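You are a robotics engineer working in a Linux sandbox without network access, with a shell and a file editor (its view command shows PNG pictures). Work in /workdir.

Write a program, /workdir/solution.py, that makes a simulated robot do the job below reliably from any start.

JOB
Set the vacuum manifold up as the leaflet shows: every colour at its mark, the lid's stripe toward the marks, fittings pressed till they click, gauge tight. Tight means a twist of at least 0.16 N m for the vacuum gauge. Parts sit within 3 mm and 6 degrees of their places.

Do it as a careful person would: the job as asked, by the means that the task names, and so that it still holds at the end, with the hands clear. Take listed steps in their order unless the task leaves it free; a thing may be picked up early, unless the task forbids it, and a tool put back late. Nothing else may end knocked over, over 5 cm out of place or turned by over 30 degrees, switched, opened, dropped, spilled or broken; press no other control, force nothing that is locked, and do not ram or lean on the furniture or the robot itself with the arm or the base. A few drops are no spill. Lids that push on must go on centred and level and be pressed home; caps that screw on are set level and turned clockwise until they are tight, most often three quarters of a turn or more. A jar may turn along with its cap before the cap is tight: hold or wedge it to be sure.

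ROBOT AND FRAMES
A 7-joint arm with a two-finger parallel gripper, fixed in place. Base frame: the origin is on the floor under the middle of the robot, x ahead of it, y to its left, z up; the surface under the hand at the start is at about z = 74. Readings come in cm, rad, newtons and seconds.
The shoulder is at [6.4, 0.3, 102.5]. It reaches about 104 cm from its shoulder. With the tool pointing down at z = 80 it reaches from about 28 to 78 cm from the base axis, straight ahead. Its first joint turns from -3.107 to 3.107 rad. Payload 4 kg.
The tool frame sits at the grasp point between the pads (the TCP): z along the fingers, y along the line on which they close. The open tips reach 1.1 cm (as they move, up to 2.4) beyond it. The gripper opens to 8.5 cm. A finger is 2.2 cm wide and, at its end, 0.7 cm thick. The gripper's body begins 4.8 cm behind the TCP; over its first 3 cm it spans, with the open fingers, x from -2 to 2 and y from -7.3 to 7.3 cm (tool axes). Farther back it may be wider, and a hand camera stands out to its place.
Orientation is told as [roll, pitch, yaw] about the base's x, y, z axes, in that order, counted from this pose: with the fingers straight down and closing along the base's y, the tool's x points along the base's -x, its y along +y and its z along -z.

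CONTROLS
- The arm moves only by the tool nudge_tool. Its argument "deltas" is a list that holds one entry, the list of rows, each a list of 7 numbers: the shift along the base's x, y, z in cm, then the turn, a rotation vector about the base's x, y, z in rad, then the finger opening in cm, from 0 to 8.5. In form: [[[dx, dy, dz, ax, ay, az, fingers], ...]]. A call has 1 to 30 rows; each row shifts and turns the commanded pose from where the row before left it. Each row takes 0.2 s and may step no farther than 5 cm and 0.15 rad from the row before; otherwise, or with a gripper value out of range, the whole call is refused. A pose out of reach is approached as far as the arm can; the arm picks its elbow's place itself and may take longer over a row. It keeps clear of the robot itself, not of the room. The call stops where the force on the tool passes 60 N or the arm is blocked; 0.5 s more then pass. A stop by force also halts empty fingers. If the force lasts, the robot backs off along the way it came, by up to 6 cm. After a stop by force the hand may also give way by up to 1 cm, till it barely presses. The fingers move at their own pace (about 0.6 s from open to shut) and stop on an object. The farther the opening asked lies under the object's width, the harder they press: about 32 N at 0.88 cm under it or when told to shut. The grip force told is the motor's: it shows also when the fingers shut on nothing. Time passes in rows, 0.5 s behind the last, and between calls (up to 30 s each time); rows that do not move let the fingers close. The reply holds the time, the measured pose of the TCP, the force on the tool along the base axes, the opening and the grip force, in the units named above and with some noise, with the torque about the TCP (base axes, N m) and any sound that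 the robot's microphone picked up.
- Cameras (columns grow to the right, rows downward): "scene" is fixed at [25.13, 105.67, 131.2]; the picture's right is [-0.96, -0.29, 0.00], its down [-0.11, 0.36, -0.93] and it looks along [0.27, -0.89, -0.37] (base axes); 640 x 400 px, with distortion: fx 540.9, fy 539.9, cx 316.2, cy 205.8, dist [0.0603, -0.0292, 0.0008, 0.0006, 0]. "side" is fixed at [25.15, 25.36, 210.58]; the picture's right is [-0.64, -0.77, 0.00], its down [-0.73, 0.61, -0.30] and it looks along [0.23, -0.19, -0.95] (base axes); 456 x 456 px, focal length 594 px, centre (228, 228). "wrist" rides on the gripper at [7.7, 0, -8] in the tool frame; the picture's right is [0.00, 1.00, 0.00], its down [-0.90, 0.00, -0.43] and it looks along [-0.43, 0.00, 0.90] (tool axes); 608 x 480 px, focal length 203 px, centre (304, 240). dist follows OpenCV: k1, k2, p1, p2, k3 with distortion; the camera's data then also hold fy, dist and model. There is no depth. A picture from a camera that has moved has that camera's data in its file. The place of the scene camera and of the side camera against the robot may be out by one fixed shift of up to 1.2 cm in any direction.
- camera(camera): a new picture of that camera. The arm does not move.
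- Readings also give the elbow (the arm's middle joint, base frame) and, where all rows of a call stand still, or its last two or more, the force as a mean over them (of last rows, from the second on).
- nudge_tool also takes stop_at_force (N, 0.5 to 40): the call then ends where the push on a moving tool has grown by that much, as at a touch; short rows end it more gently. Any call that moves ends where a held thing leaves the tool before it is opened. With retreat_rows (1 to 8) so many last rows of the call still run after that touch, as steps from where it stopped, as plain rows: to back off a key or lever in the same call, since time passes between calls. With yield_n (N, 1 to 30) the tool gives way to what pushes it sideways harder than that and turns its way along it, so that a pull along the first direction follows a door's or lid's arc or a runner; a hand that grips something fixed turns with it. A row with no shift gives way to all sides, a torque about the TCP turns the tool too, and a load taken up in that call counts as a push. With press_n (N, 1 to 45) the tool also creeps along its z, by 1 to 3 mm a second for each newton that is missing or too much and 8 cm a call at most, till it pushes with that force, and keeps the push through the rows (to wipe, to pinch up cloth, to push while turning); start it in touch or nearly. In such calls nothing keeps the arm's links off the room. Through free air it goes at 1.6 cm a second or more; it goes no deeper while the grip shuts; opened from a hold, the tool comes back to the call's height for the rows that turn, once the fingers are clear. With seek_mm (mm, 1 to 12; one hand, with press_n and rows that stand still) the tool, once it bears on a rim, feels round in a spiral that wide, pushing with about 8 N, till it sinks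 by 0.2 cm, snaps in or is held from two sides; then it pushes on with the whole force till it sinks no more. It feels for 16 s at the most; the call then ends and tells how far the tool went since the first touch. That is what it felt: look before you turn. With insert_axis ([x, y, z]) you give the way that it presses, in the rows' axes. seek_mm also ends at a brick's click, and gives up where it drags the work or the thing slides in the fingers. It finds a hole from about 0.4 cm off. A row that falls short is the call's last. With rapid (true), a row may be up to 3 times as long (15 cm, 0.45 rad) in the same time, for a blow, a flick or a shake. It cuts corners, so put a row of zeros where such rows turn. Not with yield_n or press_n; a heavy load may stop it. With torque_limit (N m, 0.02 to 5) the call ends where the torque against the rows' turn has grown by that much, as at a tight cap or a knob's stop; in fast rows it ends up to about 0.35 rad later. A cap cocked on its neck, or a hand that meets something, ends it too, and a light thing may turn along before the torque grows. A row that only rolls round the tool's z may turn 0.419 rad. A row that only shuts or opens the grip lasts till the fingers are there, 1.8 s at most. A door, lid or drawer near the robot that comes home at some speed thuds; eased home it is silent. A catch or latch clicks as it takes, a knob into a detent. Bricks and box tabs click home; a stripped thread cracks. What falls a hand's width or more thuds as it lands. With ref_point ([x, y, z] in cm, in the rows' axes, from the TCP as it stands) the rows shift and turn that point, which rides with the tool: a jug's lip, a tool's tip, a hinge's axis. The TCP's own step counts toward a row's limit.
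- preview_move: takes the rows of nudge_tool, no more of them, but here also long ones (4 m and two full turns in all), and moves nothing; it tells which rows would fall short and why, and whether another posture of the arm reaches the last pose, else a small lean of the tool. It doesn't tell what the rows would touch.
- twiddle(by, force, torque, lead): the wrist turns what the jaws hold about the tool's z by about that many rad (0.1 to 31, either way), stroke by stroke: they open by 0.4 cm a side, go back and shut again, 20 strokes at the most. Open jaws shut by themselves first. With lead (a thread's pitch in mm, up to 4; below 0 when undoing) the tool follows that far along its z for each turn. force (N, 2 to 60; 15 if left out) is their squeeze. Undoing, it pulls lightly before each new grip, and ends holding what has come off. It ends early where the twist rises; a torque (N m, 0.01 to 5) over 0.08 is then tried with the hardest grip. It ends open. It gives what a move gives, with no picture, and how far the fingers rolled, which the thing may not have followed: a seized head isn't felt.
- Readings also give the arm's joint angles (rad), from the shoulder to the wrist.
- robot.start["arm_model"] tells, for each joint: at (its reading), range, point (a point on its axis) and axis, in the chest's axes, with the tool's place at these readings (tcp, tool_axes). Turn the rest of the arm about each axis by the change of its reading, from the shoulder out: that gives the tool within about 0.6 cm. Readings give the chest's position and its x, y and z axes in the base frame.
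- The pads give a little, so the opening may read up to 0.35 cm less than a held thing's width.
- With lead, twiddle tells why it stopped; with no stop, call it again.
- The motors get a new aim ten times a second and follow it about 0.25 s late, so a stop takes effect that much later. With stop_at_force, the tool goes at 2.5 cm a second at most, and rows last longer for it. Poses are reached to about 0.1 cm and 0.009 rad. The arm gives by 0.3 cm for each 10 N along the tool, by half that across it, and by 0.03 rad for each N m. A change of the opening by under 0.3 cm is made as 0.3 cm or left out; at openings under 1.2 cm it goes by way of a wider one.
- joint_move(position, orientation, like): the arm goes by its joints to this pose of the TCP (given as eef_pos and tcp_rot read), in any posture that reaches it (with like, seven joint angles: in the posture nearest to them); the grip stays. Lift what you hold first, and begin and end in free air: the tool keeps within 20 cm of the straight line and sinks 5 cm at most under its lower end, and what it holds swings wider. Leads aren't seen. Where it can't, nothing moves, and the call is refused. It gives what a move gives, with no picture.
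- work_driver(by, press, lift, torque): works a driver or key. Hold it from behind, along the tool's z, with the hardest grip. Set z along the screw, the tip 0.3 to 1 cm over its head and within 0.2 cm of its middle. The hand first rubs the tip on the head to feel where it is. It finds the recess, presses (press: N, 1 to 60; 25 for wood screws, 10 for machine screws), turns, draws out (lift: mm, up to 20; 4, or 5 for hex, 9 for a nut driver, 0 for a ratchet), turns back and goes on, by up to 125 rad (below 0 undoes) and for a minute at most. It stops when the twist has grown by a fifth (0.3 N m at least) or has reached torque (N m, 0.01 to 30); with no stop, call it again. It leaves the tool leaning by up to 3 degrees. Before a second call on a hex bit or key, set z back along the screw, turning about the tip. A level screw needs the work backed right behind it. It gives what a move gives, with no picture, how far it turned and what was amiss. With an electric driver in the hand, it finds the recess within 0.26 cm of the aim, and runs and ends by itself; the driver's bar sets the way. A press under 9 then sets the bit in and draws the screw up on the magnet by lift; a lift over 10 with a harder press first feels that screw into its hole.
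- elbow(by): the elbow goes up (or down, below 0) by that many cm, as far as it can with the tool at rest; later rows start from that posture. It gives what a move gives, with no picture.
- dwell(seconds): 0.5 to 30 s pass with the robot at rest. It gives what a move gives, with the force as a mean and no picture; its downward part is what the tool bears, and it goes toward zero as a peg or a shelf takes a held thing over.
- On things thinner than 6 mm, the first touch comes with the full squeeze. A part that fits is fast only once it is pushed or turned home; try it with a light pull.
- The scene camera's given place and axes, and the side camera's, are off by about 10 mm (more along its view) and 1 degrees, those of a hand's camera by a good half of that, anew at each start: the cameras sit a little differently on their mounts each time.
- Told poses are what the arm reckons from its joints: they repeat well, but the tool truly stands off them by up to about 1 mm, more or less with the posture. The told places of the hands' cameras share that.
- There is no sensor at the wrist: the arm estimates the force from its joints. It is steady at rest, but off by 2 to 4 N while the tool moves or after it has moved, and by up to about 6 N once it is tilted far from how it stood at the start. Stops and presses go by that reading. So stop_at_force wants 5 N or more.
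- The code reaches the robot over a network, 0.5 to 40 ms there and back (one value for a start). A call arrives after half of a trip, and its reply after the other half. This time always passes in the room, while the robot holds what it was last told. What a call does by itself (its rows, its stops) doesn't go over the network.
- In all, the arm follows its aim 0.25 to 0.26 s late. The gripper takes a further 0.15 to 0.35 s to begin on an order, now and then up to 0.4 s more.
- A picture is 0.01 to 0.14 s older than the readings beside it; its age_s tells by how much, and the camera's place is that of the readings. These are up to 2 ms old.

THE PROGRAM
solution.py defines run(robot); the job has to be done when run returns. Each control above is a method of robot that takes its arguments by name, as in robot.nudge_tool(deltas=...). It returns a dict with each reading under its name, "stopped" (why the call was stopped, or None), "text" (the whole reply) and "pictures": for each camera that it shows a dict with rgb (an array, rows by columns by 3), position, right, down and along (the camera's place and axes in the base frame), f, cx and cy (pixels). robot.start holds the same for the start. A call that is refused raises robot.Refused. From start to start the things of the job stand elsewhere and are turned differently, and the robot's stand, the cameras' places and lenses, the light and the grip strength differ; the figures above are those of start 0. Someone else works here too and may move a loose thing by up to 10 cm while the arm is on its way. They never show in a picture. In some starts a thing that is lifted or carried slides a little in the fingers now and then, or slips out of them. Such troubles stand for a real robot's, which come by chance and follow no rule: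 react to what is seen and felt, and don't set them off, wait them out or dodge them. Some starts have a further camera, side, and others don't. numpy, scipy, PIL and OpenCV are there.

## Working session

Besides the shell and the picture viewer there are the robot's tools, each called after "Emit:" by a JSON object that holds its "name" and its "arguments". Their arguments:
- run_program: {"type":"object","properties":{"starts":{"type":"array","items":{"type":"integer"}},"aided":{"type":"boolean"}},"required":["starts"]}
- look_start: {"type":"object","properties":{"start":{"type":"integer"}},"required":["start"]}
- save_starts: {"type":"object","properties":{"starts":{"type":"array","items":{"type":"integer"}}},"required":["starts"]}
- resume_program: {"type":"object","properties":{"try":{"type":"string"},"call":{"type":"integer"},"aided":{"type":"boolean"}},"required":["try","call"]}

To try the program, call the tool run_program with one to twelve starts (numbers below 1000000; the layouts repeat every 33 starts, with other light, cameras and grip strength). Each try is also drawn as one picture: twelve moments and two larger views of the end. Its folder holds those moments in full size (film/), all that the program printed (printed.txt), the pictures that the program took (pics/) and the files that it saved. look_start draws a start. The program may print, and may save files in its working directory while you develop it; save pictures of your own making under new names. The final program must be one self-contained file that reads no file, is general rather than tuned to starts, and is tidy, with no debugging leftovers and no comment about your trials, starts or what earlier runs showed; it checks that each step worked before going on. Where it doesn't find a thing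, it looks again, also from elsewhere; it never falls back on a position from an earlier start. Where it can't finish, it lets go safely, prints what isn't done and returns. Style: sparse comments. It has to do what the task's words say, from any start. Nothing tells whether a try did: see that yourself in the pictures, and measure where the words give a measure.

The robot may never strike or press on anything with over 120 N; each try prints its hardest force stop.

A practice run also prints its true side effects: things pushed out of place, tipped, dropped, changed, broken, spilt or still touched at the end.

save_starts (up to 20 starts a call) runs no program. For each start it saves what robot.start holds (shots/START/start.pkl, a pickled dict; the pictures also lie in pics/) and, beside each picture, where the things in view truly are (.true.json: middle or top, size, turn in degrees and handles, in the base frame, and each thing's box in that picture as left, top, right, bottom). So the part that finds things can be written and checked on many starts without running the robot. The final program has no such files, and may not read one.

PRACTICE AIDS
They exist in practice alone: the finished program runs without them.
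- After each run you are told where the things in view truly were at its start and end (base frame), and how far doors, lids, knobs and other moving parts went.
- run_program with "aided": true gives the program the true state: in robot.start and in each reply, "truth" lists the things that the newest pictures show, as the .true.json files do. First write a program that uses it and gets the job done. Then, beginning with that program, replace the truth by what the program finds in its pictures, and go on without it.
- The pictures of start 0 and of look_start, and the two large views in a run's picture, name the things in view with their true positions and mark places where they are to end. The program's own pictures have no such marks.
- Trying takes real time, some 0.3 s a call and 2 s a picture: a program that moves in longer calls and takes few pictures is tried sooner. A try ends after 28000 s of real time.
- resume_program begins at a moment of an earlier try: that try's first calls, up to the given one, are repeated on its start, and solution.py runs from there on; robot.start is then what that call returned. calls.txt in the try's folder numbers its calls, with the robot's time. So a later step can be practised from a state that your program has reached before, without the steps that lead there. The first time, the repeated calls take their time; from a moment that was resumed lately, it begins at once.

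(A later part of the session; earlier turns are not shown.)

```bash
cd /workdir; cat src/f_find.py
```

```text
# ---------------------------------------------------------------- finding things

def blobs(view, kind, least=6):
    """Picture centres and areas of the patches of one kind of surface."""
    mask = ((view.share(kind) > 127) & (view.free > 0)).astype(np.uint8)
    _, _, stats, centres = cv2.connectedComponentsWithStats(mask)
    keep = np.nonzero(stats[1:, 4] >= least)[0] + 1
    return centres[keep], stats[keep, 4]


def find_tank(views):
    guesses = []
    for view in views:
        spots = {c: view.on_plane(blobs(view, c)[0], TABLE + MARK_Z) for c in COLOURS}
        x = dict(zip(ORDER, PLACES))
        for a, b in combinations(COLOURS, 2):
            for p in spots[a]:
                for q in spots[b][np.abs(np.linalg.norm(spots[b] - p, axis=1) / (x[b] - x[a]) - 1) < 0.12]:
                    pose = flat((p + q) / 2, heading(q - p)) * Pose((-(x[a] + x[b]) / 2, -MARK_Y, -MARK_Z))
                    miss = [np.linalg.norm(spots[c] - pose((x[c], MARK_Y, MARK_Z)), axis=1).min(initial=1.0) for c in COLOURS]
                    guesses.append((sum(miss), pose, view))
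    fits = [fit_flat(MARKS, pose, [view], reaches=(5, 3, 2)) for _, pose, view in sorted(guesses, key=lambda g: g[0])[:6]]
    best = max(fits, key=lambda f: f.score * min(f.count, 100), default=None)
    return best.pose if best and best.score > 0.35 else None


def calibrate(lens, tank, views):
    """Refines the camera's place on the tool, and the tank's pose, from views of the marks."""
    for _ in range(3):
        seen = []
        for view in views:
            own = fit_flat(MARKS, tank, [view], rise=0.5, spin=0.05, reaches=(12, 8, 5, 3, 2))
            points, uv, normal, owner = outline(MARKS, own.pose, view)
            if own.score > 0.4 and len(uv) > 40:
                offset, strength = find_edges(MARKS, view, uv, normal, owner, 2.5)
                k = strength > 0.5
                seen.append((view, points[k], (uv + normal * offset[:, None])[k], normal[k], np.c_[PLACES[owner[k]], np.full((k.sum(), 2), (MARK_Y, MARK_Z))]))

        def solve(x):
            return MOUNT * Pose(x[:3], turn(x[3:6])), tank.moved(np.r_[x[6:9], 0, 0, x[9]])

        def misses(x):
            mount, pose = solve(x)
            out = [x[:3] / 0.6, x[3:6] / 0.01, x[10:] / 0.05, [(pose.p[2] - TABLE) / 0.02]]
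            for view, points, uv, normal, middle in seen:
                points = middle + (points - middle) * (1 + x[10], 1 + x[11], 1)
                out.append(((view.project(pose(points), view.tool * mount)[0] - uv) * normal).sum(1))
            return np.concatenate(out)

        result = least_squares(misses, np.zeros(12), loss="soft_l1", f_scale=0.5)
        lens.mount, tank = solve(result.x)
        for view in views:
            view.draw_gripper()
    log('calibrated', len(seen), 'mad %.2f' % np.median(np.abs(result.fun)), tank.p, lens.mount.p)  #DBG
    return tank


def consensus(views, kind, points, blur=0.0, least=1, blockers=()):
    """How well the views that see each point agree on a kind of surface there; nan where too few see it."""
    total, count = np.zeros(points.shape[:-1]), np.zeros(points.shape[:-1])
    for view in views:
        image = view.share(kind)
        if blur:
            image = cv2.GaussianBlur(image, (0, 0), blur * view.f / max(view.eye.p[2] - TABLE - 2, 8))
        seen = view.sees(points, blockers)
        total += look_up(image, view.project(points)[0]) * seen / 255
        count += seen
    return np.where(count >= least, total / np.maximum(count, 1), np.nan)


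class Ground:
    """The table top as the views show it: how far it extends, and where it is bare."""

    def __init__(self, views):
        cells = lattice(np.arange(20.0, 112), np.arange(-90.0, 85), [TABLE])[:, :, 0]
        bare = (np.nan_to_num(consensus(views, "table", cells)) > 0.55).astype(np.uint8)
        _, labels, stats, _ = cv2.connectedComponentsWithStats(cv2.morphologyEx(bare, cv2.MORPH_OPEN, np.ones((3, 3), np.uint8)))
        self.bare = cells[(labels > 0) & (stats[labels, 4] > 0.1 * stats[1:, 4].max())]
        self.edges = ConvexHull(self.bare[:, :2]).equations

    def margin(self, points):
        return -(points[..., :2] @ self.edges[:, :2].T + self.edges[:, 2]).max(-1)


def sweep(thing, views, area, ground, blockers=()):
    """The best few places for a large flat thing within an area (x0, x1, y0, y1)."""
    cells = lattice(np.arange(area[0] - 14, area[1] + 14, 0.5), np.arange(area[2] - 14, area[3] + 14, 0.5), [TABLE])[:, :, 0]
    on_table = ground.margin(cells) > -1.5
    maps = {(kind, z): np.where(on_table, np.nan_to_num(consensus(views, kind, cells + z * Z, blockers=blockers), nan=0.25), kind == "table").astype(np.float32)
            for kind, z in {probe[:2] for probe in thing.probes}}
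    best = []
    for yaw in deg(np.arange(-thing.facing, thing.facing, 5)):
        score = 0
        for kind, z, weight, points in thing.probes:
            offsets = np.round(points @ turn(Z * yaw)[:2, :2].T * 2).astype(int)
            r = np.abs(offsets).max()
            kernel = np.zeros((2 * r + 1, 2 * r + 1), np.float32)
            np.add.at(kernel, tuple((offsets + r).T), weight / len(points))
            score = score + cv2.filter2D(maps[kind, z], -1, kernel, borderType=cv2.BORDER_CONSTANT)
        score = np.where(on_table, score, -9)
        at = np.unravel_index(score.argmax(), score.shape)
        best.append((score[at], flat(cells[at] + thing.floor * Z, yaw)))
    return [pose for _, pose in sorted(best, key=lambda b: -b[0])[:6]]


def unexplained(view, kind, solids, ground):
    """The view's patches of one kind, without the room beyond the table and without the given solids."""
    rows, columns = view.free.shape
    pixels = lattice(np.arange(1.5, rows, 4), np.arange(1.5, columns, 4))[..., ::-1]
    mask = cv2.resize(((ground.margin(view.on_plane(pixels, TABLE)) > 0) | (kind in HUES)).astype(np.uint8), (columns, rows))
    for solid in solids:
        uv, depth = view.project(solid.pose(corners(-solid.half - 0.25, solid.half + 0.25)))
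        if depth.max() > 1:
            cv2.fillConvexPoly(mask, cv2.convexHull(np.clip(uv, -3e4, 3e4).astype(np.int32)), 0)
    rest = copy(view)
    rest.free = view.free * mask
    rest.maps = {kind: view.share(kind) * rest.free}
    return rest


def seeds(views, kind, area, ground, taken, blockers, blur, count):
    """Points in space where the views agree on a patch of one kind of surface."""
    step, height = (0.6, 9.5 if kind in HUES else 6.5) if area[3] - area[2] > 45 else (0.45, 21)
    points = lattice(np.arange(area[0], area[1], step), np.arange(area[2], area[3], step), TABLE + np.arange(0.6, height, step)).reshape(-1, 3)
    points = points[(ground.margin(points) > -1.5) & (np.hypot(points[:, 0], points[:, 1]) < REACH)]
    points = points[np.nan_to_num(consensus(views, kind, points, blur, 2)) > 0.12]
    for solid in taken:
        points = points[solid.distance(points) > 0.15]
    score = np.nan_to_num(consensus(views, kind, points, blur, 2, blockers))
    if kind not in HUES:
        score -= np.nan_to_num(consensus(views, kind, points, 3 * blur, 2, blockers)) * 0.7
    score *= 1 - 1 / np.maximum(sum(view.sees(points, blockers) for view in views), 1)
    out = []
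    while len(out) < count and score.max(initial=0) > 0.08:
        out.append(points[score.argmax()])
        score[np.linalg.norm((points - out[-1]) * (1, 1, 0.5), axis=1) < 1.2 + blur] = 0
    return out


def best_views(views, point, blockers=(), count=3):
    """The nearest views that see a point."""
    views = sorted((v for v in views if v.sees(point[None], blockers)[0]), key=lambda v: np.linalg.norm(v.eye.p - point))
    return views[:count]


def in_the_way(blockers, views, point, radius):
    around = point + np.r_[corners([-radius] * 3, [radius] * 3) * 0.7, np.eye(3) * radius, -np.eye(3) * radius, [(0, 0, 0)]]
    return [box for box in blockers if any(box.hides(around, view.eye.p).any() for view in views) or box.distance(point) < radius]


def refine(thing, pose, views, blockers=(), reaches=(4, 3, 2, 1.5), **more):
    if isinstance(thing, (PartsTray, LidTray, Tank)):
        return fit_flat(thing.model, pose, views, reaches=reaches, blockers=blockers)
    result = fit_free(thing.model, pose, views, thing.pivot, spin=thing.spin, reaches=reaches, blockers=blockers, **more)
    if len(reaches) > 2 and between(result.pose.R[:, 2], Z) < 0.06:
        plumb = Pose(result.pose(thing.pivot), align(result.pose.R[:, 2], Z) @ result.pose.R) * Pose(-np.array(thing.pivot))
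        floors = [z for z in (TABLE, TABLE + TRAY_TOP) if abs(plumb.p[2] - z) < 0.35 and not thing.keys]
        if floors:
            plumb = fit_flat(thing.model, plumb + (floors[0] - plumb.p[2]) * Z, views, rise=0.02, reaches=reaches[-3:], blockers=blockers)
        else:
            plumb = fit_free(thing.model, plumb, views, thing.pivot, tilt=1e-4, spin=thing.spin, reaches=reaches[-2:], blockers=blockers)
        result = plumb if thing.keys or plumb.score > 0.9 * result.score else result
    if len(reaches) > 2 and thing.keys:
        result.edge, result.like = result.score, likeness(thing, result.pose.p[None], result.pose.R[None, :, 2], views, blockers, 0.05)[0]  #DBG
        result.score = np.sqrt(result.score * ramp(likeness(thing, result.pose.p[None], result.pose.R[None, :, 2], views, blockers, 0.05)[0], 0.6, 0.95))
    return result


def along_row(thing, result, views, blockers=()):
    """A fit of the lid or rack, or a better one a few holes farther along."""
    others = [refine(thing, result.pose * Pose((3.3 * k, 0, 0)), views, blockers, (5, 3, 2, 1.5)) for k in (-2, -1, 1, 2) if result.score < 1.4 * thing.least]
    return max([result] + others, key=merit)


def merit(result):
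    return result.score * min(1, result.count / 50) if result.pose.p[2] > TABLE - 1 else 0


def likeness(thing, origins, axes, views, blockers, doubt=1.0):
    """For many poses of a round thing, how well its colours are seen on it and are absent beside it."""
    total, weight = np.zeros(len(origins)), 1e-6
    for view in views:
        ray = view.eye.p - origins - thing.pivot[2] * axes
        side = np.cross(axes, ray)
        angle = np.round(np.arctan2(np.linalg.norm(side, axis=1), (axes * ray).sum(1)) / SIGHT_ANGLES[1]).astype(int)
        side /= np.linalg.norm(side, axis=1, keepdims=True) + 1e-9
        frames = np.stack([np.cross(side, axes), side, axes], 1)
        for kind, wanted, local, weights in thing.samples:
            points = origins[:, None] + local @ frames
            seen = view.sees(points, blockers) * weights[angle]
            share = view.match(kind, view.project(points)[0])
            unseen = doubt * (weights[angle] - seen + 0.15 * weights.max(0)).sum(1)
            total = total + (seen * np.where(wanted, share, 1 - share)).sum(1) + 0.62 * unseen
            weight = weight + seen.sum(1) + unseen
    return total / weight


def guess_at(thing, seed, key, views, blockers):
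    """Likely poses of a round thing that has its point `key` near the seed, with their likeness."""
    axes = np.array([level(yaw) * np.cos(deg(pitch)) + Z * np.sin(deg(pitch)) for pitch in thing.pitches
                     for yaw in np.arange(0, 2 * PI, PI / 12 if abs(pitch) < 90 else 7)])
    middles = np.tile(seed, (len(axes), 1))
    rng = np.random.default_rng(0)
    for spread, keep, brood in ((1.0, 16, 12), (0.7, 10, 30), (0.35, 6, 30)):
        middles, axes = np.repeat(middles, brood, 0), np.repeat(axes, brood, 0)
        shake = rng.normal(size=(2, len(axes), 3)) * spread * (np.arange(len(axes)) % brood > 0)[:, None]
        middles, axes = middles + 0.3 * shake[0], axes + 0.12 * shake[1]
        axes /= np.linalg.norm(axes, axis=1, keepdims=True)
        origins = middles - key[2] * axes
        score = likeness(thing, origins, axes, views, blockers) - (np.minimum(origins[:, 2], middles[:, 2] - thing.radius / 2) < TABLE - 0.2)
        chosen = []
        while len(chosen) < keep:
            chosen.append((score.max(), score.argmax()))
            score = np.where(axes @ axes[chosen[-1][1]] > np.cos(0.3), score - 1, score)
        middles, axes = middles[[k for _, k in chosen]], axes[[k for _, k in chosen]]
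    guesses = [(s, Pose(m - key[2] * a, align(Z, a + 1e-6 * X))) for (s, _), m, a in zip(chosen, middles, axes)]
    standing = [(s, pose) for s, pose in guesses[3:] if pose.R[2, 2] > 0.95 and s > guesses[0][0] - 0.06]
    return [(s, pose) for s, pose in guesses[:3] if s > guesses[0][0] - 0.04] + standing[:1]


def fit_at(thing, seed, key, views, blockers, poses=None):
    """The best fit of a small thing that has its point `key` near the seed."""
    views = best_views(views, seed + 0.4 * Z, blockers, 4)
    if len(views) < 2:
        return Fit(Pose(), 0, 0)
    blockers = in_the_way(blockers, views, seed, thing.length * 0.7)
    poses = poses or [pose for _, pose in guess_at(thing, seed, key, views, blockers)]
    rolls = [Pose(R=turn(Z * a)) for a in np.arange(0, 6.2, PI / 3 if thing.spin > 0.1 else 7)]
    rough = [refine(thing, pose * roll, views[:3], blockers, (5, 3), spacing=3) for pose in poses for roll in rolls]
    return max((refine(thing, f.pose, views[:3], blockers, (4, 3, 2, 1.5)) for f in sorted(rough, key=merit)[-2:]), key=merit)


def band_vote(tube, pose, views):
    """How clearly the best side views show a standing tube's colour at this pose."""
    votes = [0.0]
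    for view in views:
        ray = unit(pose.inv()(view.eye.p) - tube.pivot)
        points = pose([0.75 * level(heading(ray) + a) + z * Z for a in (-0.7, 0, 0.7) for z in (5.5, 6.2, 6.9)])
        if ray[2] < 0.97 and view.sees(points).all():
            votes.append(float(view.match(tube.colour, view.project(points)[0]).mean()))
    return np.mean(sorted(votes)[-max(2, len(votes) // 2):])


class Target:
    """Poses to set a thing at, the height to come in at, and how far short of them it may be let go."""

    def __init__(self, poses, above=4.0, spare=0.0):
        self.poses, self.above, self.spare = poses, above, spare


class Seat:
    """A place on a parent thing: the point where a thing's origin ends, and how deep it sinks to get there."""

    def __init__(self, parent, point, depth, yaws=deg(np.arange(0, 360, 15)), spare=0.0):
        self.parent, self.point, self.depth, self.yaws, self.spare = parent, point, depth, yaws, spare

    @property
    def ready(self):
        return self.parent.done or not self.parent.seat

    @property
    def pose(self):
        return flat(self.parent.pose(self.point), self.parent.pose.yaw)

    def target(self):
        return Target([self.pose * flat((0, 0, 0), yaw) for yaw in self.yaws], self.depth + 1.6, self.spare)

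    def holds(self, thing, pose):
        if not self.ready:
            return False
        off = pose(thing.pivot) - self.pose(thing.pivot)
        turned = len(self.yaws) < 3 and np.abs(wrap(pose.yaw - self.pose.yaw - np.array(self.yaws))).min() > 0.06
        return pose.R[2, 2] > 0.93 and np.hypot(*off[:2]) < 0.5 and -0.9 < off[2] < 0.45 and not turned


class Scene:
    """All the things of the job and where they were last seen."""

    def __init__(self):
        self.tank, self.leaflet, self.parts_tray, self.lid_tray = Tank("tank"), Leaflet("leaflet"), PartsTray("parts tray"), LidTray("lid tray")
        self.gauge, self.rack, self.lid, self.plug = Gauge("gauge"), Rack("rack"), Lid("lid"), Plug("plug")
        self.tubes, self.stopcocks, self.columns = ([kind(c) for c in COLOURS] for kind in (Tube, Stopcock, Column))
        self.things = [self.tank, self.leaflet, self.parts_tray, self.lid, self.rack, self.lid_tray, self.gauge, *self.tubes, *self.columns, *self.stopcocks, self.plug]
        self.ground = None
        x = dict(zip(ORDER, PLACES))
        self.gauge.seat = Seat(self.tank, GAUGE_PORT - 0.5 * Z, 0.5)
        self.rack.seat = Seat(self.tank, (0, 0, TANK_FLOOR), RIM_Z - TANK_FLOOR, (0, PI))
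        self.lid.seat = Seat(self.tank, (0, 0, RIM_Z - LIP), LIP, (0,))
        for tube in self.tubes:
            tube.seat = Seat(self.rack, (x[tube.colour], 0, 0.35), RACK_TOP - 0.35, spare=1.6)
        for fitting in self.stopcocks + [self.plug]:
            fitting.seat = Seat(self.lid, (x[fitting.colour], 0, PORT_TOP - LUER), LUER)
        for column, stopcock in zip(self.columns, self.stopcocks):
            column.seat = Seat(stopcock, (0, 0, stopcock.length - LUER), LUER)
        self.steps = [[self.gauge], [self.rack], self.tubes, [self.lid], self.stopcocks + [self.plug], self.columns]

    @property
    def lying(self):
        return [t for t in self.things if t.keys and t.pose and not t.upright]

    def solids(self, *without):
        return [solid for t in self.things if t.pose and t not in without for solid in t.solids(t.pose)]

    def blockers(self, *without):
        return [solid for t in self.things if t.pose and t not in without for solid in t.opaque(t.pose)]

    def obstacles(self, *without):
        return Obstacles(self.solids(*without))

    def place(self, thing, pose):
        """Gives a thing a new pose; what is mounted on it goes along."""
        for other in self.things:
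            if other.rides_on(thing) and other is not thing:
                other.pose = pose * (thing.pose.inv() * other.pose)
        thing.pose = pose

    def refit(self, thing, views, **more):
        blockers = in_the_way(self.blockers(thing), views, thing.centre, thing.length * 0.7) if thing.keys else self.blockers(thing)
        return refine(thing, thing.pose, views, blockers, **more)

    def credible(self, thing, result, without=(), keen=0.0):
        """Whether a fit is good, and for a small thing: whether it rests on something without sinking into it."""
        good = merit(result) > thing.least - max(keen, 0.12 * bool(thing.keys and thing.seat.holds(thing, result.pose)))
        if not good or not thing.keys:
            return good
        others = self.obstacles(thing, *without)
        axis = result.pose(np.outer(np.linspace(0, 1, 11), Z) * thing.length)
        return others.gap(axis[6:10]) > 0.3 and others.gap(axis, 4) < thing.radius + 0.8

    def search(self, things, views, area, keen=0.0):
        """Looks for things within an area (x0, x1, y0, y1). Sets the poses of those it finds, and gives the others."""
        missing = list(things)

        def take(thing, result):
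            if thing in missing and self.credible(thing, result, missing, keen):
                thing.pose, thing.merit = result.pose, merit(result)
                missing.remove(thing)

        for thing in [t for t in things if not t.keys]:
            covers = [s for t in (self.lid, self.rack) if t.pose and t not in missing and thing is self.lid_tray for s in t.opaque(t.pose)]
            poses = sweep(thing, views, area, self.ground, covers)
            fits = [refine(thing, pose, best_views(views, pose.p, count=4), covers, (8, 6, 4, 3, 2)) for pose in poses] if thing.model else [Fit(poses[0], 1, 100)]
            best = max(fits, key=merit)
            take(thing, along_row(thing, best, best_views(views, best.pose.p, count=4)) if thing in (self.lid, self.rack) else best)
        votes = [(band_vote(tube, slot, views), tube, slot) for tube in missing if tube in self.tubes for slot in self.slots(tube)]
        for vote, tube, slot in sorted(votes, key=lambda v: -v[0]):
            take(tube, Fit(slot, vote, 100))
        for kind, key_of in self.keyed(missing):
            wanted = [t for t in key_of if t in missing]
            taken, blockers = self.solids(*missing), self.blockers(*missing)
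            if not wanted:
                continue
            alike = [Box(self.tank.pose, (-9.3, MARK_Y - 0.7, MARK_Z - 0.1), (9.3, MARK_Y + 0.7, MARK_Z))] + (blockers if kind not in HUES else [
                s for t in self.things if t.pose and t not in missing and (t.colour == kind or t is self.leaflet) for s in t.solids(t.pose)])
            rest = [unexplained(view, kind, alike, self.ground) for view in views]
            spots = seeds(rest, kind, area, self.ground, taken, blockers, 0.5 * min(t.radius for t in wanted), 2 + len(wanted))
            fits = [[fit_at(t, seed, key_of[t], views, blockers) for seed in spots] +
                    [fit_at(t, pose(t.pivot), t.pivot, views, blockers, [pose]) for pose in self.expected(t)
                     if likeness(t, pose.p[None], pose.R[None, :, 2], best_views(views, pose(t.pivot), blockers), blockers, 0.05)[0] > 0.63] for t in wanted]
            print("FITS", kind, [[(np.round(f.pose(t.pivot)).astype(int).tolist(), "%.2f %.2f %.2f" % (f.edge, f.like, merit(f))) for f in row if merit(f) > 0.3] for t, row in zip(wanted, fits)]) if "VERBOSE" in globals() else 0  #DBG
            choices = [[(t, f) for f in row if self.credible(t, f, missing, keen)] + [None] for t, row in zip(wanted, fits)]
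            sets = [[c for c in choice if c] for choice in product(*choices)]
            apart = [s for s in sets if all(np.linalg.norm(f.pose(key_of[t]) - g.pose(key_of[u])) > 1.2 for (t, f), (u, g) in combinations(s, 2))]
            for thing, result in max(apart, key=lambda s: sum(merit(f) - 0.25 + 0.08 * t.stays(f.pose) for t, f in s)):
                take(thing, result)
        return missing

    def slots(self, thing):
        """The poses in which a small thing can stand in the holes of its tray."""
        tray = self.lid_tray if thing in (self.plug, self.gauge) else self.parts_tray
        return [tray.pose * Pose(point) for point in thing.slots if tray.pose]

    def expected(self, thing):
        return self.slots(thing) + [pose for pose in (thing.pose, thing.seat.ready and thing.seat.pose) if pose]

    def keyed(self, things):
        """The small things in groups that share a kind of surface to look for."""
        groups = {}
        for thing in things:
            for kind, key in thing.keys:
                groups.setdefault((kind, thing is self.gauge), {})[thing] = key
        return [(kind, group) for (kind, _), group in groups.items()]
```

```bash
cd /workdir; cat src/g_job.py
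```

```text
# ---------------------------------------------------------------- the job

HOME = Pose((50, 0, 103), aimed(0, 0.25, 0))
TRIES = 6
FORK = 0.6  # the fingers' opening for pushing


class Setback(Exception):
    """A step went wrong and has to be begun again."""


class Hand:
    """Looking, taking and carrying."""

    def __init__(self, robot):
        self.robot, self.arm, self.lens, self.scene = robot, Arm(robot), Lens(), Scene()
        self.held, self.hold, self.grip, self.width, self.lifted, self.slid = None, None, None, 0.0, 0.0, None
        self.rounds, self.doubted, self.idle, self.failed = 0, np.zeros(3), np.zeros(3), []

    def look(self):
        view = View(self.robot.camera(camera="wrist")["pictures"]["wrist"], self.arm.opening, self.lens)
        self.lens.offsets.append(view.tool.twist_to(self.arm.pose))
        view.tool = view.tool.moved(np.median(self.lens.offsets, 0))
        return view

    def clearance(self, *openings, thing=None, hold=None):
        """A function that tells how far the hand, and a thing held in it, keep from everything else."""
        obstacles = self.scene.obstacles(thing)
        load = hold(thing.hull()) if hold else None
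        return lambda pose: min([obstacles.hand_gap(pose, o) for o in openings] + ([obstacles.gap(pose(load))] if hold else []))

    def move(self, *poses, **options):
        if not self.arm.move(*poses, **options):
            raise Setback(self.arm.stopped)

    def set_fingers(self, opening):
        """Opens or closes the empty fingers, after rising till they have room for it."""
        arm = self.arm
        if abs(opening - arm.opening) > 0.15:
            gap = self.clearance(*np.linspace(arm.opening, opening, 4))
            self.rise(arm.aim.p[2] + next((h for h in range(12) if gap(arm.aim + h * Z) > 0.7), 12))
            arm.stay(1, grip=opening)

    def go(self, goal, easy=False):
        """Moves to a pose by a clear way, if there is one."""
        gap = self.clearance(self.arm.opening, thing=self.held, hold=self.hold)
        if reachable(goal) and gap(goal) > 0.9:
            for way, q in plans(self.arm.q, self.arm.aim, goal, gap):
                if not easy or abs(q[4]) < 1.5 and abs(q[2]) < 0.9:
                    self.move(*way)
                    return True
        return False

    def rise(self, height=100.0):
        for shift in (Z * (height - self.arm.aim.p[2]), Z * 0.6 * (height - self.arm.aim.p[2]) - 5 * X, 4 * Z, Z):
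            if self.arm.aim.p[2] < height and track(self.arm.q, [self.arm.aim + shift]) is not None:
                self.move(self.arm.aim + shift)

    def rest(self):
        """Takes up the posture from which the table is reached best."""
        self.rise()
        self.go(Pose(HOME.p, self.arm.aim.R)) or self.go(HOME)
        q = postures(HOME, np.zeros(1))[0]
        if not self.arm.jump(HOME, q[np.abs(q[:, 4]).argmin()]):
            raise Setback("no way to the rest pose")
        self.arm.stay(2, grip=OPEN)

    def peer(self, points, eyes, costs):
        """Takes a picture of the points from the cheapest camera place that can be reached."""
        if not self.held:
            self.set_fingers(OPEN)
        outward = heading(points.mean(0) - SHOULDER)
        turns = np.array([self.arm.aim.R] + [aimed(outward + deg(spin), deg(lean), outward) for lean in (0, 15, 30, 45) for spin in range(-150, 151, 30)])
        rays = np.einsum("rji,epj->erpi", turns @ self.lens.mount.R, points[None] - eyes[:, None])
        u, v = np.moveaxis(rays[..., :2] / np.maximum(rays[..., 2:], 0.1), -1, 0)
        hidden = (np.abs(u) > 1.3) | (v < -1.05) | (v > 0.12)
        for solid in self.held.opaque(self.hold) if self.held else ():
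            hidden |= solid.hides(self.lens.mount(rays), self.lens.mount.p)
        places = eyes[:, None] - turns @ self.lens.mount.p
        reach = np.linalg.norm(places - HAND * turns[:, :, 2] - SHOULDER, axis=2)
        cost = np.add.outer(costs, [0.25 * np.linalg.norm(rotvec(R @ self.arm.aim.R.T)) + 0.4 * (1 + R[2, 2]) for R in turns])
        cost += 4 * hidden.mean(2) + 0.3 * np.hypot(u.mean(2), v.mean(2) + 0.35) + 99 * (np.abs(reach - 49) > 22)
        for _ in range(2):
            gap = self.clearance(self.width, thing=self.held, hold=self.hold) if self.held else self.clearance(OPEN, 5.0, 1.0)
            tries = 0
            for e, r in zip(*np.unravel_index(np.argsort(cost, None)[:400], cost.shape)):
                pose = Pose(places[e, r], turns[r])
                if tries < 12 and cost[e, r] < 90 and gap(pose) > 1.0:
                    tries += 1
                    if self.go(pose, easy=not self.held):
                        return self.look()
            if not self.held:
                self.rest()
        raise Setback("no place to look from")

    def look_at(self, thing, others=()):
        """A close picture of a thing, from another side than the other views."""
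        points = thing.pose(thing.hull())
        points = points[::len(points) // 24 + 1]
        standing = bool(thing.keys) and thing.upright
        winged = thing in self.scene.stopcocks and thing.seat.holds(thing, thing.pose)
        distance, tilt = (9.5, 22) if winged else (12.5, 32 if standing else 18) if thing.keys else (19, 22)
        blockers = [b for b in self.scene.blockers(thing) if b.distance(thing.centre) < 14]
        eyes, costs = [], []
        for slope, azimuth in product((10, 20, 30, 42), range(0, 360, 30)):
            ray = level(deg(azimuth)) * np.sin(deg(slope)) + Z * np.cos(deg(slope))
            hidden = np.any([b.hides(points, thing.centre + ray * distance) for b in blockers] + [np.zeros(len(points))], 0).mean()
            apart = min([np.linalg.norm(np.cross(ray, unit(v.eye.p - thing.centre))) for v in others], default=1)
            behind = winged * (1 - np.cos(deg(azimuth) - thing.pose.yaw))
            for stretch in (1, 1.25, 1.6):
                eyes.append(thing.centre + ray * distance * stretch)
                costs.append(3 * hidden + abs(slope - tilt) / 40 + 1.5 * (stretch - 1) + 4 * max(0, 0.6 - apart) + behind)
        return self.peer(points, np.array(eyes), np.array(costs))

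    def look_down(self, point, height, size):
        """A picture of a square of the table, from about above it."""
        shifts = lattice([-8, -4, 0], [-3, 0, 3], [0, 3, 7]).reshape(-1, 3)
        return self.peer(point + corners((-size, -size, 0), (size, size, 0)), point + height * Z + shifts, np.linalg.norm(shifts, axis=1) / 6)

    def area(self, centre=None, size=0):
        if centre is not None:
            return centre[0] - size, centre[0] + size, centre[1] - size, centre[1] + size
        x, y, _ = self.scene.tank.pose.p
        return x - 32, x + 30, y - 62, y + 62

    def scan(self):
        """Pictures of the whole working area; each round takes them from other places."""
        x, y, _ = self.scene.tank.pose.p + 5 * level(2.4 * self.rounds) * (self.rounds > 0)
        self.rounds += 1
        return [self.look_down(np.array((x + dx, y + dy, TABLE)), 29, 12) for dx, dy in ((-6, 40), (-4, 19), (-12, 0), (-4, -22), (0, -44))]

    def scan_tray(self):
        tray = self.scene.parts_tray.pose
        side = 1 if self.rounds % 2 else -1
        spots = [(-4, 6 * side), (4, -6 * side), (4, 6 * side), (12, 7 * side), (12, -5 * side)] + [(20, 6), (20, -6), (9, 14), (9, -14)] * (self.rounds > 1)
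        return [self.look_down(tray((x, y, 1)), 19.5, 7) for x, y in spots] if tray else []

    def survey(self):
        scene = self.scene
        self.look_first()
        marks = scene.tank.pose((0, MARK_Y, MARK_Z))
        views = self.views
        scene.ground = Ground(views)
        scene.search([scene.leaflet], views, self.area())
        for spin, lean, toward, back in ((110, 5, 0, (7, 0, 14.5)), (60, 30, 90, (4, 0, 16.5)), (-60, 30, -90, (4, 0, 16.5)), (-120, 10, 0, (7, 0, 14.5))):
            R = aimed(deg(spin), deg(lean), deg(toward))
            if self.go(Pose(marks - R @ back, R)):
                views.append(self.look())
        scene.tank.pose = calibrate(self.lens, scene.tank.pose, views)
        near = list(views)
        views += self.scan()
        scene.ground = Ground(views)
        scene.search([t for t in scene.things[1:] if not t.keys or t in scene.tubes], views, self.area())
        R = aimed(0, deg(5), 0)
        if any(self.go(Pose(marks - R @ (8, 0, height), R)) for height in range(5, 14)):
            views.append(self.look())
            scene.tank.pose = calibrate(self.lens, scene.tank.pose, near + views[-1:])
        views += self.scan_tray()
        scene.search(scene.things[1:], views, self.area(), keen=0.08)

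    def look_first(self):
        View(self.robot.start["pictures"]["wrist"], self.arm.opening, self.lens)
        self.rest()
        self.views = []
        for shift in ((0, 0, 0), (4, -14, -2), (4, 14, -2), (-6, 0, 3)):
            if self.go(HOME + shift):
                self.views.append(self.look())
                self.scene.tank.pose = find_tank(self.views)
                if self.scene.tank.pose:
                    return
        raise Setback("the tank is not to be seen")

    def confirm(self, thing, views):
        """Fits a thing and its neighbours to new views; looks round it for those that are not where they were."""
        scene, centre = self.scene, thing.centre
        lost = []
        for other in sorted((t for t in scene.things[2:] if t.pose and (t is thing or not t.done)), key=lambda t: bool(t.keys)):
            if other is thing or other.keys and np.linalg.norm(other.centre - centre) < 8 or not other.keys and other.solids(other.pose)[0].distance(centre) < 6:
                result = scene.refit(other, views, reaches=(8, 5, 3, 2, 1.5))
                log("  refit", other.name, "%.2f %d" % (result.score, result.count), result.pose(other.pivot) - other.centre)  #DBG
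                seated = other is thing and thing.keys and thing.seat.holds(thing, result.pose)
                if merit(result) > other.least + (-0.05 if seated else 0.08) and (other is thing or result.count > 120):
                    other.pose, other.merit = result.pose, merit(result)
                elif other is thing or result.count > 200 and merit(result) < other.least - 0.1:
                    lost.append(other)
        unknown = [t for t in scene.things[2:] if t.keys and (not t.pose or t in lost or thing in lost and t.colour == thing.colour and not t.done
                                                              and np.linalg.norm(t.centre - centre) < 8)]
        wanted = [t for t in lost if not t.keys] + unknown
        missing = scene.search(wanted, views, self.area(centre, 12)) if wanted else []
        log("  searched", [t.name for t in wanted], "missing", [t.name for t in missing]) if wanted else 0  #DBG
        if thing in missing:
            thing.pose = None
        return bool(thing.pose) and np.linalg.norm(thing.centre - centre) < 2

    def find(self, thing):
        """Makes sure where a thing is now. Gives the close views that show it."""
        scene = self.scene
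        for _ in range(4):
            if thing.pose:
                views = [self.look_at(thing)]
                views.append(self.look_at(thing, views))
                if self.confirm(thing, views):
                    return views
            if not thing.pose:
                views = self.scan() + (self.scan_tray() if thing.keys else [])
                self.follow_tank(views)
                scene.search([t for t in scene.things[2:] if not t.pose or not t.done], views, self.area(), keen=0.14)
        raise Setback("not found")

    def follow_tank(self, views):
        """Sees whether the tank has been moved, and if so takes its new place. Tells whether the views show it."""
        scene = self.scene
        result = fit_flat(MARKS, scene.tank.pose, views, reaches=(8, 5, 3, 2), blockers=scene.blockers(scene.tank, self.held) + self.load())
        pose = result.pose if merit(result) > 0.35 else find_tank(views)
        log("  tank %.2f" % merit(result), pose and pose.p - scene.tank.pose.p)  #DBG
        if pose and np.abs(pose.twist_to(scene.tank.pose) * (1, 1, 1, 0, 0, 10)).max() > 0.4:
            scene.place(scene.tank, pose)
        return bool(pose)

    def load(self):
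        return self.held.opaque(self.arm.pose * self.hold) if self.held else []

    def check_tank(self):
        """Looks at the marks, to be sure where the tank stands."""
        tank = self.scene.tank
        for height in (19, 27, 33):
            eyes = lattice([-6, 0, 6], [-8, -11, -14], [height, height + 3]).reshape(-1, 3)
            if self.follow_tank([self.peer(tank.pose([mark.centre for mark in MARKS]), tank.pose(eyes), np.abs(eyes[:, 1]) / 20)]):
                return
        raise Setback("the tank is not to be seen")

    def takes(self, thing, grips, without=()):
        """The grips that are clear and in reach, each with its opening, the best first."""
        obstacles, out = self.scene.obstacles(thing, *without), []
        for grip in grips:
            tool = thing.pose * grip.pose
            if 26 < np.linalg.norm(wrist(tool)) < 72.0:
                options = []
                for slack in (0.35, 0.7, 1.1, 1.8):
                    opening = min(grip.width + slack, OPEN)
                    gap = min(obstacles.hand_gap(tool, opening, 0.8), obstacles.hand_gap(tool, grip.width, 0.8) if slack < 0.4 else 1)
                    if gap < 0.18 or min(obstacles.hand_gap(tool + h * Z, opening, 0.2) for h in (0.7, 1.5, 2.5, 3.5)) < 0.18:
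                        break
                    options.append((grip.cost + 3 * max(0, 0.32 - gap) + 1.2 * max(0, 0.9 - slack) + 0.1 * abs(slack - 1.1), opening))
                if options:
                    out.append((*min(options), grip))
        return [(grip, opening) for _, opening, grip in sorted(out, key=lambda o: o[0])]

    def puts(self, thing, grip, width, target, least=0.1):
        """The tool poses that set a gripped thing at the target and can let go there, the best first."""
        obstacles, out = self.scene.obstacles(thing), []
        for pose in target.poses:
            tool = pose * grip
            q = [postures(end, np.zeros(1))[0] for end in (tool, tool + target.above * Z)]
            if len(q[0]) and len(q[1]) and tool.R[2, 2] < 0.05:
                gaps = [min(obstacles.hand_gap(tool + h * Z, width, 1.0), obstacles.hand_gap(tool + h * Z, width + 0.4, 1.0) + 0.15) for h in {0, target.spare}]
                ease = min(room(q[0]).max(), room(q[1]).max(), 0.5)
                if max(gaps) > least and ease > 0.1:
                    out.append((-5 * min(*gaps, 0.6) - 2 * ease + 0.3 * (1 - tool.R[:2, 2] @ unit(tool.p - SHOULDER)[:2]), tool))
        return [tool for _, tool in sorted(out, key=lambda o: o[0])]

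    def lift_height(self, thing, tool, gap):
        return next((h for h in np.arange(3.0, 14) if gap(tool + h * Z) > 0.9), 14.0)

    def shunned(self, tool, more=()):
        """Whether a tool pose is much like one that has been tried in vain."""
        return any(np.linalg.norm(tool.p - other.p) < 0.6 and np.linalg.norm(rotvec(tool.R @ other.R.T)) < 0.1 for other in [*self.failed, *more])

    def choose(self, thing, grips, target, tries=24):
        """A grip, its opening and the way to it, such that the thing can then be carried to the target."""
        seen = []
        for grip, opening in self.takes(thing, grips):
            tool = thing.pose * grip.pose
            ends = not self.shunned(tool, seen) and reachable(tool) and self.puts(thing, grip.pose, grip.width, target)
            if not ends:
                continue
            seen.append(tool)
            if len(seen) > tries:
                break
            laden = self.clearance(grip.width, thing=thing, hold=grip.pose.inv())
            lifted = tool + self.lift_height(thing, tool, laden) * Z
            for way, q in plans(self.arm.q, self.arm.aim, tool + 3.5 * Z, self.clearance(opening), [tool, lifted]):
                for end in ends[:8]:
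                    if any(plans(q, lifted, end + target.above * Z, laden, [end])):
                        log("  grip", "cost %.2f" % grip.cost, "open %.2f" % opening, "lean %.0f" % np.degrees(between(tool.R[:, 2], -Z)), grip.pose.p, "axis", grip.pose.R[2], "tried", len(seen))  #DBG
                        return grip, opening, way
        return None

    def take(self, thing, views, grip, opening, way):
        """Takes a thing after a last look at it."""
        arm, before = self.arm, thing.pose
        self.set_fingers(opening)
        self.move(*way)
        arm.stay(2)
        view = self.look()
        alone, result = (self.scene.refit(thing, v) for v in ([view], views + [view, view]))
        log("  last look %.2f %d, all %.2f" % (alone.score, alone.count, result.score), result.pose(thing.pivot) - thing.centre)  #DBG
        if alone.count < 30 or alone.score > (0.1 if thing.keys else 0.6 * thing.least) and np.linalg.norm(alone.pose(thing.pivot) - thing.centre) < 0.8:
            thing.pose = result.pose
        elif np.linalg.norm(self.doubted - thing.centre) > 0.4:
            self.doubted = thing.centre
            raise Setback("it has been moved")
        change = align(before.R[:, 2], thing.pose.R[:, 2]) if thing.keys else thing.pose.R @ before.R.T
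        tool = Pose(thing.centre, change) * Pose(-before(thing.pivot)) * before * grip.pose
        tool += max(0, 0.25 - self.scene.obstacles(thing).hand_gap(tool, grip.width, 0.5)) * Z
        self.failed.append(before * grip.pose)
        self.move(arm.exact(tool + 3 * Z), step=1.2)
        if self.scene.obstacles().hand_gap(tool + 1.2 * Z, opening) > 0.3:
            self.move(arm.exact(tool + 1.2 * Z), step=1.2)
        arm.move(arm.exact(tool), step=0.3, stop_at_force=9)
        log("  at grip", arm.pose.p - tool.p, arm.force, arm.stopped)  #DBG
        if arm.pose.p[2] > tool.p[2] + 0.25:
            raise Setback("the fingers met something")
        self.shut(thing, grip)
        self.failed.pop()

    def shut(self, thing, grip):
        """Closes the fingers on a thing, which thereby lines up with the pads."""
        arm = self.arm
        arm.clicked = thing.fast
        arm.stay(1, grip=0)
        log("  shut %.2f of %.2f" % (arm.opening, grip.width), arm.reply["gripper_force"], arm.force, arm.stopped)  #DBG
        if arm.opening < 0.2 or abs(arm.opening - grip.width + 0.1) > 0.4 and not grip.rough:
            raise Setback("the grip is not right")
        self.held, self.grip, self.width = thing, grip, arm.opening + 0.1 if grip.rough else grip.width
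        self.hold = hold = arm.pose.inv() * thing.pose
        if grip.rough:
            return
        pinch = hold.inv()((0, 0, finger_tip(grip.width) - 0.7))
        if thing.keys:
            pinch, change = Z * pinch[2], align(hold.R[:, 2], hold.R[:, 2] * (1, 0, 1))
        else:
            k = np.abs(hold.R[1]).argmax()
            pinch[k], change = 0, align(hold.R[:, k], Y * np.sign(hold.R[1, k]))
        self.hold = Pose(hold(pinch) * (1, 0, 1), change) * Pose(-hold(pinch)) * hold

    def holding(self):
        return bool(self.held) and self.arm.opening > max(0.15, 0.15 if self.grip.rough else self.width - 0.5)

    def check_grip(self):
        if not self.holding():
            raise Setback("it has slipped out")

    def check_hold(self, view):
        """Refines where the held thing sits in the fingers; it may have slid."""
        self.check_grip()
        thing, own = self.held, copy(view)
        own.tool = Pose()
        pinch, hold = Z * (finger_tip(self.width) - 0.7), self.hold
        sight = unit((pinch - self.lens.mount.p) * (1, 0, 1))
        axes = np.c_[np.cross(Y, sight), Y, sight]

        def place(x):
            return Pose(pinch + axes @ x[:3], turn(x[3:6])) * Pose(-pinch) * hold * flat((0, 0, 0), x[6])

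        spin = thing.spin if thing.keys else 1e-4
        rock = 0.04 if thing in self.scene.columns and hold.R[2, 2] < -0.98 else 0.012
        firm = fit(thing.model, place, [0.08, 0.1, 0.04, rock, rock, 0.01, spin], [own], (5, 3, 2, 1.5))
        slid = fit(thing.model, place, [0.4, 0.1, 0.25, rock + 0.01, 0.12, 0.02, spin], [own], (14, 9, 6, 4, 2.5, 1.5))
        log("  hold firm %.2f %d" % (firm.score, firm.count), firm.x, "slid %.2f" % slid.score, slid.x)  #DBG
        self.hold = (slid if slid.score > 1.15 * firm.score + 0.03 + 0.2 * abs(slid.x[2] * bool(thing.keys)) else firm).pose

    def lift(self):
        """Lifts the held thing clear, and sees that it still sits well in the fingers."""
        arm, before = self.arm, self.hold
        self.lifted = self.lift_height(self.held, arm.aim, self.clearance(self.width, thing=self.held, hold=self.hold))
        self.idle = arm.force
        self.move(arm.aim + 1 * Z, step=0.4, stop_at_force=9)
        self.move(arm.aim + (self.lifted - 1) * Z, step=2)
        if self.grip.rough:
            self.width = arm.opening + 0.1
            return self.check_grip()
        self.check_hold(self.look())
        pinch = Z * (finger_tip(self.width) - 0.7)
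        slide = np.linalg.norm(self.hold(before.inv()(pinch)) - pinch)
        if slide > max(0.3, self.grip.contact - 0.7) and self.slid is not self.held:
            self.slid = self.held
            raise Setback("it slides in the fingers")

    def carry(self, target):
        """Brings the held thing over the target."""
        arm, thing = self.arm, self.held
        gap = self.clearance(self.width, thing=thing, hold=self.hold)
        for end in self.puts(thing, self.hold.inv(), self.width, target, -0.2):
            for way, _ in plans(arm.q, arm.aim, end + target.above * Z, gap, [end]):
                self.move(*way, step=3, swing=0.12)
                return end
        raise Setback("no way to carry it")

    def let_go(self):
        """Opens the fingers as far as there is room, and draws them back."""
        arm, thing = self.arm, self.held
        thing.pose, self.held, self.hold = arm.pose * self.hold, None, None
        others = self.scene.obstacles(thing)
        opening = max([self.width + 0.3] + [o for o in self.width + np.array([0.5, 0.7, 1.0, 1.4]) if o <= OPEN and others.hand_gap(arm.pose, o) > 0.3])
        arm.stay(1, grip=opening)
        arm.stay(2)
        gap = self.clearance(opening)
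        steps = [[arm.aim + d * h for h in np.arange(0.7, 12, 0.7)] for d in (Z, -arm.aim.R[:, 2], unit(Z - arm.aim.R[:, 2]))]
        steps = [s[:next((k for k in range(3, len(s)) if gap(s[k]) > 1.3), len(s)) + 1] for s in steps]
        way = max(steps, key=lambda s: min(gap(pose) for pose in s) - 9 * (track(arm.q, s[-1:]) is None))
        self.move(way[1], step=0.5)
        self.move(way[-1], step=1.5)
        arm.aim = arm.pose
```

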